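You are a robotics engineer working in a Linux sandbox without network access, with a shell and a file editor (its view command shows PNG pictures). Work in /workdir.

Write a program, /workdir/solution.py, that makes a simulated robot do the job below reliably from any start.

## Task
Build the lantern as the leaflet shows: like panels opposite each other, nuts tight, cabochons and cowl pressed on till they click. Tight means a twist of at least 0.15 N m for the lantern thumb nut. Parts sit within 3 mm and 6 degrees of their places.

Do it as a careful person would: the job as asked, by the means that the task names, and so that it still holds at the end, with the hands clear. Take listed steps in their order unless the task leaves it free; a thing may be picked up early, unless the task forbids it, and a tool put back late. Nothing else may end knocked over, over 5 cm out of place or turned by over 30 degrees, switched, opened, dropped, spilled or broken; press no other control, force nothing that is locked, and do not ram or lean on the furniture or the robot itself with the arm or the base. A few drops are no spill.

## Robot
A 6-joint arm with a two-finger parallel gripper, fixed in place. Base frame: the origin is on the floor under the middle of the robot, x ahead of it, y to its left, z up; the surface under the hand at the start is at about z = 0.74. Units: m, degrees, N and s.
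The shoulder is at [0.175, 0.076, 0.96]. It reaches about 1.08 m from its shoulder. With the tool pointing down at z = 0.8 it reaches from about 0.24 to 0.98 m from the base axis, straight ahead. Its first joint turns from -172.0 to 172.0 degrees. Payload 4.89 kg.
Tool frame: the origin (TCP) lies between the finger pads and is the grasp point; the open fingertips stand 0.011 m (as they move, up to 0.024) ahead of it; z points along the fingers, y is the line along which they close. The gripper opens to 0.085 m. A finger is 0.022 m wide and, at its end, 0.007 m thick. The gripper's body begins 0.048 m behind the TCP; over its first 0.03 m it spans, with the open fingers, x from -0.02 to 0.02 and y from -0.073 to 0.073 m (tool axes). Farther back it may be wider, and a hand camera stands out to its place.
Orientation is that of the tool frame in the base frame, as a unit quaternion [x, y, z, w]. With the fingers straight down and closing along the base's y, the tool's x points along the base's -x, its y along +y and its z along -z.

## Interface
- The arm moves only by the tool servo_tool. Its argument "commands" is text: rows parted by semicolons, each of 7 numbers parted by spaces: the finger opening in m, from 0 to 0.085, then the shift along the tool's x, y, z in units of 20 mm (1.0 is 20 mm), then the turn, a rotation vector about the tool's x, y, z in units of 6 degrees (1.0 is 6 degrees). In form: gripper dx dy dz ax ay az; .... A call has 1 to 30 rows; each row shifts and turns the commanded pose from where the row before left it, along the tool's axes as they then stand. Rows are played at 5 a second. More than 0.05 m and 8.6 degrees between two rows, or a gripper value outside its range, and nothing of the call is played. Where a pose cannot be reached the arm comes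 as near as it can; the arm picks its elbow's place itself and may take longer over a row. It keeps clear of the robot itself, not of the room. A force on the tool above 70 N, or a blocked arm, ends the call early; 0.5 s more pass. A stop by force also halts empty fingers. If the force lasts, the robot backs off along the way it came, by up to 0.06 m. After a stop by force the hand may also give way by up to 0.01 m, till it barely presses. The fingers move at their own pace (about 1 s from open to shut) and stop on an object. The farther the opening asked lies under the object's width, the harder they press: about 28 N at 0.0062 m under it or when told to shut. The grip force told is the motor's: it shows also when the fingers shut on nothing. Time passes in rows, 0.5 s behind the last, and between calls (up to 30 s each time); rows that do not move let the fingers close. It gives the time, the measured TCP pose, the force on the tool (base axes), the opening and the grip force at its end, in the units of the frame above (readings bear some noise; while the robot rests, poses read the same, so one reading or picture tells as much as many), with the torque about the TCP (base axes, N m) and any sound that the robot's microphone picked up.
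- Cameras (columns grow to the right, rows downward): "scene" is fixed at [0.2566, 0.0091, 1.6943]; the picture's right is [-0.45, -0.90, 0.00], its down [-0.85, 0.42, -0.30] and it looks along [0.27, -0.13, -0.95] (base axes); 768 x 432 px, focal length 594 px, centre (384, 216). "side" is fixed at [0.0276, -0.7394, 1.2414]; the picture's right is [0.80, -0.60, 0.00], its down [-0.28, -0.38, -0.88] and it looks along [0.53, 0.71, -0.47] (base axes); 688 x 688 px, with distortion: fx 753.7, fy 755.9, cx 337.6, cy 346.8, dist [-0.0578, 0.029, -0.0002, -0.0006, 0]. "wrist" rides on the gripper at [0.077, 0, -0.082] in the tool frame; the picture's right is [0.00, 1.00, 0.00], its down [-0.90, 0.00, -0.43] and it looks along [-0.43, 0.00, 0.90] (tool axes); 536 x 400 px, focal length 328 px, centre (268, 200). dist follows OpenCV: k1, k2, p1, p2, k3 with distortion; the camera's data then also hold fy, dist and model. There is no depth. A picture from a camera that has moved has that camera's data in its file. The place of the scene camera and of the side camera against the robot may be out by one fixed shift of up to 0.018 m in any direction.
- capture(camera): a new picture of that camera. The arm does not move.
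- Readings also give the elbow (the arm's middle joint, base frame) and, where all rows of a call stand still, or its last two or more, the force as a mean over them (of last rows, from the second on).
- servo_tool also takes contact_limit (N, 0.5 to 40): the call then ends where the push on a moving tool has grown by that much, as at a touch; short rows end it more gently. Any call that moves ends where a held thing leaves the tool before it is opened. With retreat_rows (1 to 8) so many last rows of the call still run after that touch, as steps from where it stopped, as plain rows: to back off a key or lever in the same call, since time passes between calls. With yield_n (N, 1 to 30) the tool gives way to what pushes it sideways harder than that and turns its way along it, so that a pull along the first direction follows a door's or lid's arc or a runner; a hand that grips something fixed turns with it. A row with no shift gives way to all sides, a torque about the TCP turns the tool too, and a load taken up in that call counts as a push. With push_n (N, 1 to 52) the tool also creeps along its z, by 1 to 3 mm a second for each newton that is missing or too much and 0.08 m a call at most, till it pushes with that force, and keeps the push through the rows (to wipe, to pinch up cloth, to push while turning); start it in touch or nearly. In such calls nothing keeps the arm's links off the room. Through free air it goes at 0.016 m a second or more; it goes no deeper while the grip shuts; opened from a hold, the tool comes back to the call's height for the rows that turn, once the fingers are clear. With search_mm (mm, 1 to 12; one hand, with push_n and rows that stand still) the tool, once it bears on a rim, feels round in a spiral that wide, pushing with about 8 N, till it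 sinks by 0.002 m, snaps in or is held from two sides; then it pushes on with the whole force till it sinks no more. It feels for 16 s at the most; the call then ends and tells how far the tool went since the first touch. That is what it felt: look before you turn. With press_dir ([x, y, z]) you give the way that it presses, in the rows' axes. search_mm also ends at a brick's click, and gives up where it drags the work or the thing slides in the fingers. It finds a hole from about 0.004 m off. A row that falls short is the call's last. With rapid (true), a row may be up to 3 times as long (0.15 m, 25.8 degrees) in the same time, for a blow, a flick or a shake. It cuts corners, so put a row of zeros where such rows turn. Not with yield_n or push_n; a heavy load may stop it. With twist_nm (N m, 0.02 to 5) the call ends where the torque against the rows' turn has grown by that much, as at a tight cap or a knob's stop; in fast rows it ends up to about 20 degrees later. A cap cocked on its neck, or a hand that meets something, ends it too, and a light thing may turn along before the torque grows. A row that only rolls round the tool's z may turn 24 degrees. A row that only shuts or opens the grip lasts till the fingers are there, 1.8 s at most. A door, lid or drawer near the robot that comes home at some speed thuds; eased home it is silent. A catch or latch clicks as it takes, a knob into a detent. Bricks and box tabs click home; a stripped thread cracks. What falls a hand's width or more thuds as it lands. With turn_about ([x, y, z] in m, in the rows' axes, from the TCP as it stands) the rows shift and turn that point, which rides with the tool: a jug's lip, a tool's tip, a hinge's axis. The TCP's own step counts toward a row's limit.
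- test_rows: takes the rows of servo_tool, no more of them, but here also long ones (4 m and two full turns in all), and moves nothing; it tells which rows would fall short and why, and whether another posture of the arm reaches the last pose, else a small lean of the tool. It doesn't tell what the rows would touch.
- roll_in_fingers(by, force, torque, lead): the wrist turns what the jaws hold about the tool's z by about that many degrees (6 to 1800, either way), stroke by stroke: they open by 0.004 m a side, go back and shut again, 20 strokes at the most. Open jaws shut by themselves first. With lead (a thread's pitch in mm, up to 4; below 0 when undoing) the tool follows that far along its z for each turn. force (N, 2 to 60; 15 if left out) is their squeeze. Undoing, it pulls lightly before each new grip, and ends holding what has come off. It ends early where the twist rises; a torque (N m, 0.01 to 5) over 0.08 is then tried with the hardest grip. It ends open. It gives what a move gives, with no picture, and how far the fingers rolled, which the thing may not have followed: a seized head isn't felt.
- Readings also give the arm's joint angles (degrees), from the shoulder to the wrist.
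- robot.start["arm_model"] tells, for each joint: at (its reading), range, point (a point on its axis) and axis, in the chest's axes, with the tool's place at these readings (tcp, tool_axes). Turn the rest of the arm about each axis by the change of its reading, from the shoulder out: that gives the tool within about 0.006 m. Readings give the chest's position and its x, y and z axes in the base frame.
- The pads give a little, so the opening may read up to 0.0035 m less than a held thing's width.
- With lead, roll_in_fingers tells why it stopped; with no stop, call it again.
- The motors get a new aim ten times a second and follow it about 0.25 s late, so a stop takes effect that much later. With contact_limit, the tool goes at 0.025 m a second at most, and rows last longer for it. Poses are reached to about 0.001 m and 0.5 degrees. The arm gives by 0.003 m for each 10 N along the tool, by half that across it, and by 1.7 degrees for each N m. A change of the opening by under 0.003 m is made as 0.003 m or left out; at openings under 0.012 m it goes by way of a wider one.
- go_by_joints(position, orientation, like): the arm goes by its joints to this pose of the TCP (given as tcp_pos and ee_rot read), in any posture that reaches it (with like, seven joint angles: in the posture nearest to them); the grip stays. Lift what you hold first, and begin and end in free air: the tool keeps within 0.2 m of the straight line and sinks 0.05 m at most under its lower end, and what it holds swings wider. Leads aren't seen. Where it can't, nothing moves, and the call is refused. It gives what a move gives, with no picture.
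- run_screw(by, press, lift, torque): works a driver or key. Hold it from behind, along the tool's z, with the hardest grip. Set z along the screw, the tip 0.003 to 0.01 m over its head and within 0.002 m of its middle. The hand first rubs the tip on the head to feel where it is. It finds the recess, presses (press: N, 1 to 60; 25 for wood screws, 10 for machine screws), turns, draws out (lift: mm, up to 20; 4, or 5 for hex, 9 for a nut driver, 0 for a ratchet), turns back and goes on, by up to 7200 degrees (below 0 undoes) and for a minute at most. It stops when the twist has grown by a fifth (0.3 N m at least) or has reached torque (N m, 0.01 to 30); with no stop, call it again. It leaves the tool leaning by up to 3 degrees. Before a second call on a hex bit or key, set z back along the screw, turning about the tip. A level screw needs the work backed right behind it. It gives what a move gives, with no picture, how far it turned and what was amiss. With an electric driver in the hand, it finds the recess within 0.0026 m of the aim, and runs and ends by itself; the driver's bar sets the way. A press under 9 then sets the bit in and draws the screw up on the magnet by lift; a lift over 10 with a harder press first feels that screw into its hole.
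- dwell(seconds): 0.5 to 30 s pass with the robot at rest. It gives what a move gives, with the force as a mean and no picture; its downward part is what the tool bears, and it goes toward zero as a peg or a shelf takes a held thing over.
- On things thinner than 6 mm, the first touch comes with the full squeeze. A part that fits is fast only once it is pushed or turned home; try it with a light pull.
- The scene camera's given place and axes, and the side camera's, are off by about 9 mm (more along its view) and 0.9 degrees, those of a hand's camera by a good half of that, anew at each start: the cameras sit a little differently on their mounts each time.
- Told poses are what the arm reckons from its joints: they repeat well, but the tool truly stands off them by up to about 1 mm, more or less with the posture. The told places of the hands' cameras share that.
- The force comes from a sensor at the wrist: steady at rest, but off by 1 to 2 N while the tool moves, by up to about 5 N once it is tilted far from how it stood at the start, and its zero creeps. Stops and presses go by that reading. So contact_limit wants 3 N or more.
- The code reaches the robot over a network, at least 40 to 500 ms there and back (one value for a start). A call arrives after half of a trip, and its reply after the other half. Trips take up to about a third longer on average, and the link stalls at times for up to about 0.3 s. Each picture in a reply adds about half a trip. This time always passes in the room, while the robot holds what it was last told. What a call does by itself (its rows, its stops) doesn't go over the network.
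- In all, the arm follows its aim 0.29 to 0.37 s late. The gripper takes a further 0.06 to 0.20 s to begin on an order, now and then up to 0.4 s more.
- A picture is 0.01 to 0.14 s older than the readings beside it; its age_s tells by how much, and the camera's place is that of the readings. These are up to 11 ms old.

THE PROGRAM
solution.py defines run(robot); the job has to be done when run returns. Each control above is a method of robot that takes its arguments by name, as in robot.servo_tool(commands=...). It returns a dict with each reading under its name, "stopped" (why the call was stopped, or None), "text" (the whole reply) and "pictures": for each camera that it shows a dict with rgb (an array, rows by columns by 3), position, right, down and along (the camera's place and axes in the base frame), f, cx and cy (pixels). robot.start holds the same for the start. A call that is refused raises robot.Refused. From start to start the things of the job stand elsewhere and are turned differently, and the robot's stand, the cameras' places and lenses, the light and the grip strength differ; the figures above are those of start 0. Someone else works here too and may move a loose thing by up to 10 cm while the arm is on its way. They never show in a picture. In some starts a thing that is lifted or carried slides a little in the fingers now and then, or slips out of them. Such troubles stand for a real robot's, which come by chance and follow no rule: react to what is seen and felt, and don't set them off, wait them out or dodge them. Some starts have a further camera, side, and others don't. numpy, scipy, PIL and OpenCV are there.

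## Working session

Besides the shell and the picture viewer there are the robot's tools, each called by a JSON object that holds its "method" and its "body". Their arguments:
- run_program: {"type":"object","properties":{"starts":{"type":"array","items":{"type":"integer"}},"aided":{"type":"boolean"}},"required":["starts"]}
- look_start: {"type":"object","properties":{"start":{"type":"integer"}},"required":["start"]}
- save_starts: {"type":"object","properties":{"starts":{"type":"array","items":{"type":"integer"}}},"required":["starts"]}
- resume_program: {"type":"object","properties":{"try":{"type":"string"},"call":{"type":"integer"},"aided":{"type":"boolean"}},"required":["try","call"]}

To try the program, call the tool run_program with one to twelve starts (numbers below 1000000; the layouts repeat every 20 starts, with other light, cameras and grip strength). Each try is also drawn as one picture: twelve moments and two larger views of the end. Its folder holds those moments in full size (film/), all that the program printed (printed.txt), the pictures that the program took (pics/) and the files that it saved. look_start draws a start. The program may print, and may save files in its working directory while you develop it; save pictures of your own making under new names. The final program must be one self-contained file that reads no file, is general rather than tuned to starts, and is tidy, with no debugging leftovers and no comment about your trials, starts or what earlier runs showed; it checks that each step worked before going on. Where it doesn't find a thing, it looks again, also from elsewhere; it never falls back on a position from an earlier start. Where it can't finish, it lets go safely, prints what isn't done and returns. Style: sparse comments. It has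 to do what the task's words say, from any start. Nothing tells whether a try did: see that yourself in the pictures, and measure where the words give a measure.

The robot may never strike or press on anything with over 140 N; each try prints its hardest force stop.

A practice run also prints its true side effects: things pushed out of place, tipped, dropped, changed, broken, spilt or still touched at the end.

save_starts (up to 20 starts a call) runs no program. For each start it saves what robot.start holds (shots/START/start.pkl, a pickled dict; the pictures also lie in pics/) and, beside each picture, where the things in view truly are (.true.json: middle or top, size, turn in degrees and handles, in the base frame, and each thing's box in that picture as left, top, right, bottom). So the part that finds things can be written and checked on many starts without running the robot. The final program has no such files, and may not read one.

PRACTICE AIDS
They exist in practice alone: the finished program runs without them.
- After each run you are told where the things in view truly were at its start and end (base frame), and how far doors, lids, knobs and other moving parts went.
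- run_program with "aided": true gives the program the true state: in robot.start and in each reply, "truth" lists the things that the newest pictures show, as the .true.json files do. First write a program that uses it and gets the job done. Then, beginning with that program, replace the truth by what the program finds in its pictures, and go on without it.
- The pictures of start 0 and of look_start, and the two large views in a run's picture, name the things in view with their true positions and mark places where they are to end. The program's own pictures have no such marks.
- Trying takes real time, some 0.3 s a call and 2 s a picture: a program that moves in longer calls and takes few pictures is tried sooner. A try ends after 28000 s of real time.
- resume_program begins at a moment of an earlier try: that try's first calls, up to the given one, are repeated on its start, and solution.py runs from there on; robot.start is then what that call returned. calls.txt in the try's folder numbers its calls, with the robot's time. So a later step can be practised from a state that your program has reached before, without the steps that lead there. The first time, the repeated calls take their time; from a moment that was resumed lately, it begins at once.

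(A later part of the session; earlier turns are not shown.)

```bash
cd /workdir/runs; for r in 008_start* 009_start*; do echo "$r: $(grep -v '^STOP' $r/printed.txt | grep -v 'END.*panel' | cut -c1-100 | tr '\n' ';')"; done | cut -c1-600; grep -n 'def run' -A70 009_start10/solution.py | cut -c1-170 | head -100
```

```text
008_start1: SLIP post3 130.4 [[0, 0, 40, -95.0, 0, 0.016], [0, 0, 40, -95.0, 0, 0.016], [0, 0, 43, -95.0, 0, 0.0;   {'name': 'grooved post', 'centre': [0.659, 0.095, 0.788], 'size': [0.016, 0.016, 0.088], 'yaw': -;   STOP mv [ 0.586 -0.227  0.96 ] err [ 0.   0.6 -0.6] stopped in row 7: the held thing left the too;   heard 328.2 thud;SLIP nut12 330.3 [[0, 0, 22, -88.0, 0, 0.024], [0, 0, 22, -88.0, 0, 0.024], [3, -60, 195, 4.0, 84, 0;   {'name': 'lantern thumb nut', 'centre': [0.528, -0.362, 0.761], 'size': [0.024, 0.024, 0.014], 'y;END lantern thumb nut [0.53, -0.416, 0.761] [0.528, -0.362, 0.7
008_start2:    STOP mv [0.456  0.172  0.8298] err [-0.1  0.4 13.4] stopped in row 4: the force on the tool chang;   STOP mv [0.526  0.058  0.8298] err [-0.4 -0.2 13.5] stopped in row 4: the force on the tool chang;SLIP panel8 311.1 [[0, -1, 45, -90.0, 1, 0.0012], [0, 0, 43, -90.0, 0, 0.0012], [0, -1, 44, -90.0, 0;   {'name': 'copper lantern panel', 'centre': [0.456, 0.058, 0.916], 'size': [0.079, 0.001, 0.083], ;   STOP mv [0.456  0.058  0.8298] err [ 0.2  0.6 13.4] stopped in row 4: the force on the tool chang;   STOP mv [0.526  0.172  0.8298] err [-0.6  0.3 13.7] stopped in row 4: the force 
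008_start3:    STOP mv [0.562  0.07   0.8298] err [-0.4  0.1 13.6] stopped in row 4: the force on the tool chang;   STOP mv [ 0.622  -0.05    0.8298] err [-0.4 -0.1 13.7] stopped in row 4: the force on the tool ch;   STOP mv [ 0.552  -0.044   0.8298] err [-0.3 -0.1 13.4] stopped in row 4: the force on the tool ch;   STOP mv [0.632  0.063  0.8298] err [-0.2  0.8 13.7] stopped in row 4: the force on the tool chang;
008_start4:    STOP mv [0.427  0.216  0.8298] err [ 0.   0.4 13.8] stopped in row 4: the force on the tool chang;   STOP mv [0.425  0.102  0.8298] err [-0.3 -0.2 13.9] stopped in row 4: the force on the tool chang;SLIP panel9 294.4 [[0, -1, 43, -91.0, 1, 0.0012], [0, 0, 44, -91.0, 0, 0.0012], [0, 0, 48, -91.0, 0,;   {'name': 'copper lantern panel', 'centre': [0.497, 0.214, 0.912], 'size': [0.079, 0.001, 0.083], ;   STOP mv [0.497  0.214  0.8298] err [ 0.5 -0.5  3.2] stopped in row 5: the force on the tool chang;   STOP mv [ 0.428  -0.214   0.7826] err [ 0.2 -0.1  6.7] stopped in row 1: the for
008_start5:    STOP mv [0.456  0.172  0.8298] err [ 0.  -0.1 13.5] stopped in row 4: the force on the tool chang;SLIP panel8 269.5 [[0, -1, 43, -90.0, 1, 0.0011], [0, 0, 45, -90.0, 0, 0.0011], [0, -1, 43, -90.0, 0;   {'name': 'copper lantern panel', 'centre': [0.457, 0.058, 0.917], 'size': [0.079, 0.001, 0.083], ;SLIP panel9 295.2 [[-1, -1, 44, -90.0, 1, 0.0011], [-1, -1, 55, -90.0, 0, 0.0011], [-1, -1, 54, -90.;   {'name': 'copper lantern panel', 'centre': [0.527, 0.173, 0.905], 'size': [0.079, 0.001, 0.083], ;   STOP mv [0.526  0.172  0.8298] err [ 0.5  0.  19.8] stopped in row 4: the force 
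008_start6:    STOP mv [0.538  0.168  0.8298] err [ 0.1  0.1 13.5] stopped in row 4: the force on the tool chang;   STOP mv [0.531  0.054  0.8298] err [-0.5  0.1 13.1] stopped in row 4: the force on the tool chang;   STOP mv [ 0.512  -0.362   0.7829] err [ 0.1 -0.2  2.8] stopped in row 1: the force on the tool ch;   STOP mv [ 0.512  -0.362   0.7834] err [ 0.3 -0.4  2.4] stopped in row 5: the force on the tool ch;
009_start10: OUT light16 434.6 [[30, 25, 16, -27.0, 0, 0.022], [31, 25, 198, -27.0, 0, 0.022], [316, -5, 198, -27;
009_start11: 
009_start12: SLIP post7 311.9 [[0, 0, 35, -96.0, 0, 0.016], [1, -1, 54, -96.0, 1, 0.016], [0, 0, 54, -96.0, 1, 0.;   STOP stopped in row 5: the force on the tool changed by;SLIP post11 443.9 [[0, 0, 35, -96.0, 0, 0.016], [0, 0, 50, -96.0, 1, 0.016], [0, 0, 50, -96.0, 1, 0.;   STOP stopped in row 6: the force on the tool changed by;SLIP nut18 681.4 [[0, 0, 18, -90.0, 0, 0.024], [0, 0, 22, -90.0, 0, 0.024], [0, -2, 22, -90.0, 0, 0.;   STOP stopped in row 8: the force on the tool changed by;
009_start13: 
009_start15: MOVED nut18 469.5 [0.473, -0.408, 0.761] [0.491, -0.384, 0.761] -86.0 0;END lantern thumb nut [0.486, -0.111, 0.75] [0.486, -0.111, 0.75] 75.0 44;END lantern thumb nut [0.473, -0.408, 0.761] [0.492, -0.384, 0.761] -85.0 0;
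009_start19: SLIP post1 86.2 [[-1, -1, 35, -96.0, 0, 0.016], [0, -1, 34, -96.0, 0, 0.016], [1, -1, 35, -96.0, 0, ;SLIP light16 455.2 [[-1, 1, 18, -78.0, 0, 0.0372], [-1, 0, 18, -78.0, 0, 0.0372], [-1, -1, 17, -78.0;
009_start21: 
009_start7:    STOP stopped in row 7: the force on the tool changed by;END lantern thumb nut [0.628, -0.364, 0.761] [0.628, -0.358, 0.761] -90.0 0;
009_start8:    STOP stopped in row 7: the force on the tool changed by;
009_start9: SLIP post0 74.7 [[-1, -1, 34, -97.0, 0, 0.0159], [-1, 0, 35, -97.0, 0, 0.0159], [-1, 0, 36, -97.0, 0;SLIP post2 134.2 [[0, -1, 35, -97.0, 0, 0.0159], [0, 0, 33, -97.0, 0, 0.0159], [0, 0, 35, -97.0, 0, ;   STOP stopped in row 3: the held thing left the tool; th;   heard 432.3 thud;   STOP stopped in row 3: the force on the tool changed by;SLIP post13 457.8 [[1, 0, 34, -97.0, 0, 0.0159], [1, -1, 42, -97.0, 0, 0.0159], [1, 0, 42, -97.0, 0,;   STOP stopped in row 8: the force on the tool changed by;
64:def run(robot):
65-    x=X(robot); x.show=lambda tag='': (print('   STOP',x.r['stopped'][:50]) if x.r['stopped'] else None) or (print('   heard',x.r['t'],x.r['heard']) if x.r.get('heard'
66-    x.cR=down(0)
67-    for k,y in enumerate((-0.45,-0.15,0.15)):
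68-        x.travel([0.47,y,1.08],down(0),z=1.05); x.cap(f'svA{k}')
69-    for k,y in enumerate((0.15,-0.15,-0.45)):
70-        x.travel([0.64,y,1.08],down(0)*Rot.from_euler('y',25,degrees=True),z=1.05); x.cap(f'svB{k}')
71-    T0=robot.start['truth']; b=np.array(T0[0]['centre'])
72-    for k,(yaw,tilt,roll,d) in enumerate(((0,0,0,.30),(0,25,0,.25),(-90,0,0,.25),(90,10,0,.25),(0,-15,0,.28))):
73-        x.look(f'cal{k}',[b[0],b[1],0.78],d,yaw,tilt,roll)
74-    G={'cup':(.044,.0085),'light':(.038,.014),'post':(.016,.034),'panel':(.0012,.033),'roof':(.042,.016),'nut':(.024,.0125),'cabochon':(.016,.0135)}
75-    def near(t): 
76-        c=[u for u in x.truth if u['name']==t['name']]
77-        return min(c,key=lambda u:np.linalg.norm(np.subtract(u['centre'],t['centre']))) if c else None
78-    def rel(t):
79-        c=[u for u in x.truth if u['name']==t['name']]
80-        if not c: return None
81-        u=min(c,key=lambda u:np.linalg.norm(u['centre']-x.p)); return [*np.round(x.R.inv().apply(u['centre']-x.p)*1000).astype(int).tolist(),u['yaw'],u['tilt'],x.r['wi
82-    order=[t for t in T0 if 'post' in t['name']]*4+[t for t in T0 if 'light' in t['name'] or 'nut' in t['name']]
83-    for i,t in enumerate(order):
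84-        k=t['name'].split()[-1]; w,dep=G[k]; tag=f'{k}{i}'
85-        if t['tilt']>10: continue
86-        yaw=(t['yaw']+90+45)%90-45 if k in('post','panel') else 0
87-        if k in('panel','light','cabochon','post'): yaw+=90
88-        x.cap('x','scene') if 0 else 0; x.g=w+0.014; z=t['foot_top_z'][1]-dep+tip(w)
89-        x.travel([*t['centre'][:2],z+0.06],down(yaw),z=0.92); x.cap(tag+'_hover'); u=near(t)
90-        if u and np.linalg.norm(np.subtract(u['centre'],t['centre']))>.003:
91-            print('MOVED',tag,x.r['t'],t['centre'],u['centre'],u['yaw'],u['tilt']); t=u;  z=t['foot_top_z'][1]-dep+tip(w); x.travel([*t['centre'][:2],z+0.06],down(yaw)
92-        xy=t['centre'][:2]
93-        x.move([*xy,z+0.03]); x.move([*xy,z],contact_limit=8); pass
94-        x.grip(max(0,w-0.016)); x.cap(tag+'_grip'); r=[rel(t)]
95-        x.move([*xy,z+0.02],step=0.005); x.move([*xy,0.96]); x.cap(tag+'_up'); r+=[rel(t)]
96-        x.travel([*b[:2],0.96],down(yaw),z=0.96); x.cap(tag+'_over'); r+=[rel(t)]
97-        x.travel([*xy,0.96],down(yaw),z=0.96); x.cap(tag+'_back'); r+=[rel(t)]
98-        bad=any(q is None or max(abs(np.subtract(q[:3],r[0][:3])))>1 or abs(q[4])>2 for q in r[1:]) if r[0] else False
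99-        if bad and x.r['grasp_force']<3: print('OUT',tag,x.r['t'],r); x.cap(tag+'_scene','scene'); x.save(); return
100-        if bad: print('SLIP',tag,x.r['t'],r,x.r['grasp_force'])
101-        x.move([*xy,z+0.03]); x.move([*xy,z-0.002],step=0.004,contact_limit=5) if 0 else x.move([*xy,z+0.0005],step=0.004,contact_limit=8)
102-        x.grip(w+0.012); x.move([*xy,z+0.04],step=0.01)
103-    x.cap('end','scene')
104-    for t in T0:
105-        u=near(t)
106-        if u and (np.linalg.norm(np.subtract(u['centre'],t['centre']))>.004 or u['tilt']>5): print('END',t['name'],t['centre'],u['centre'],u['yaw'],u['tilt'])
107-    x.save()
```

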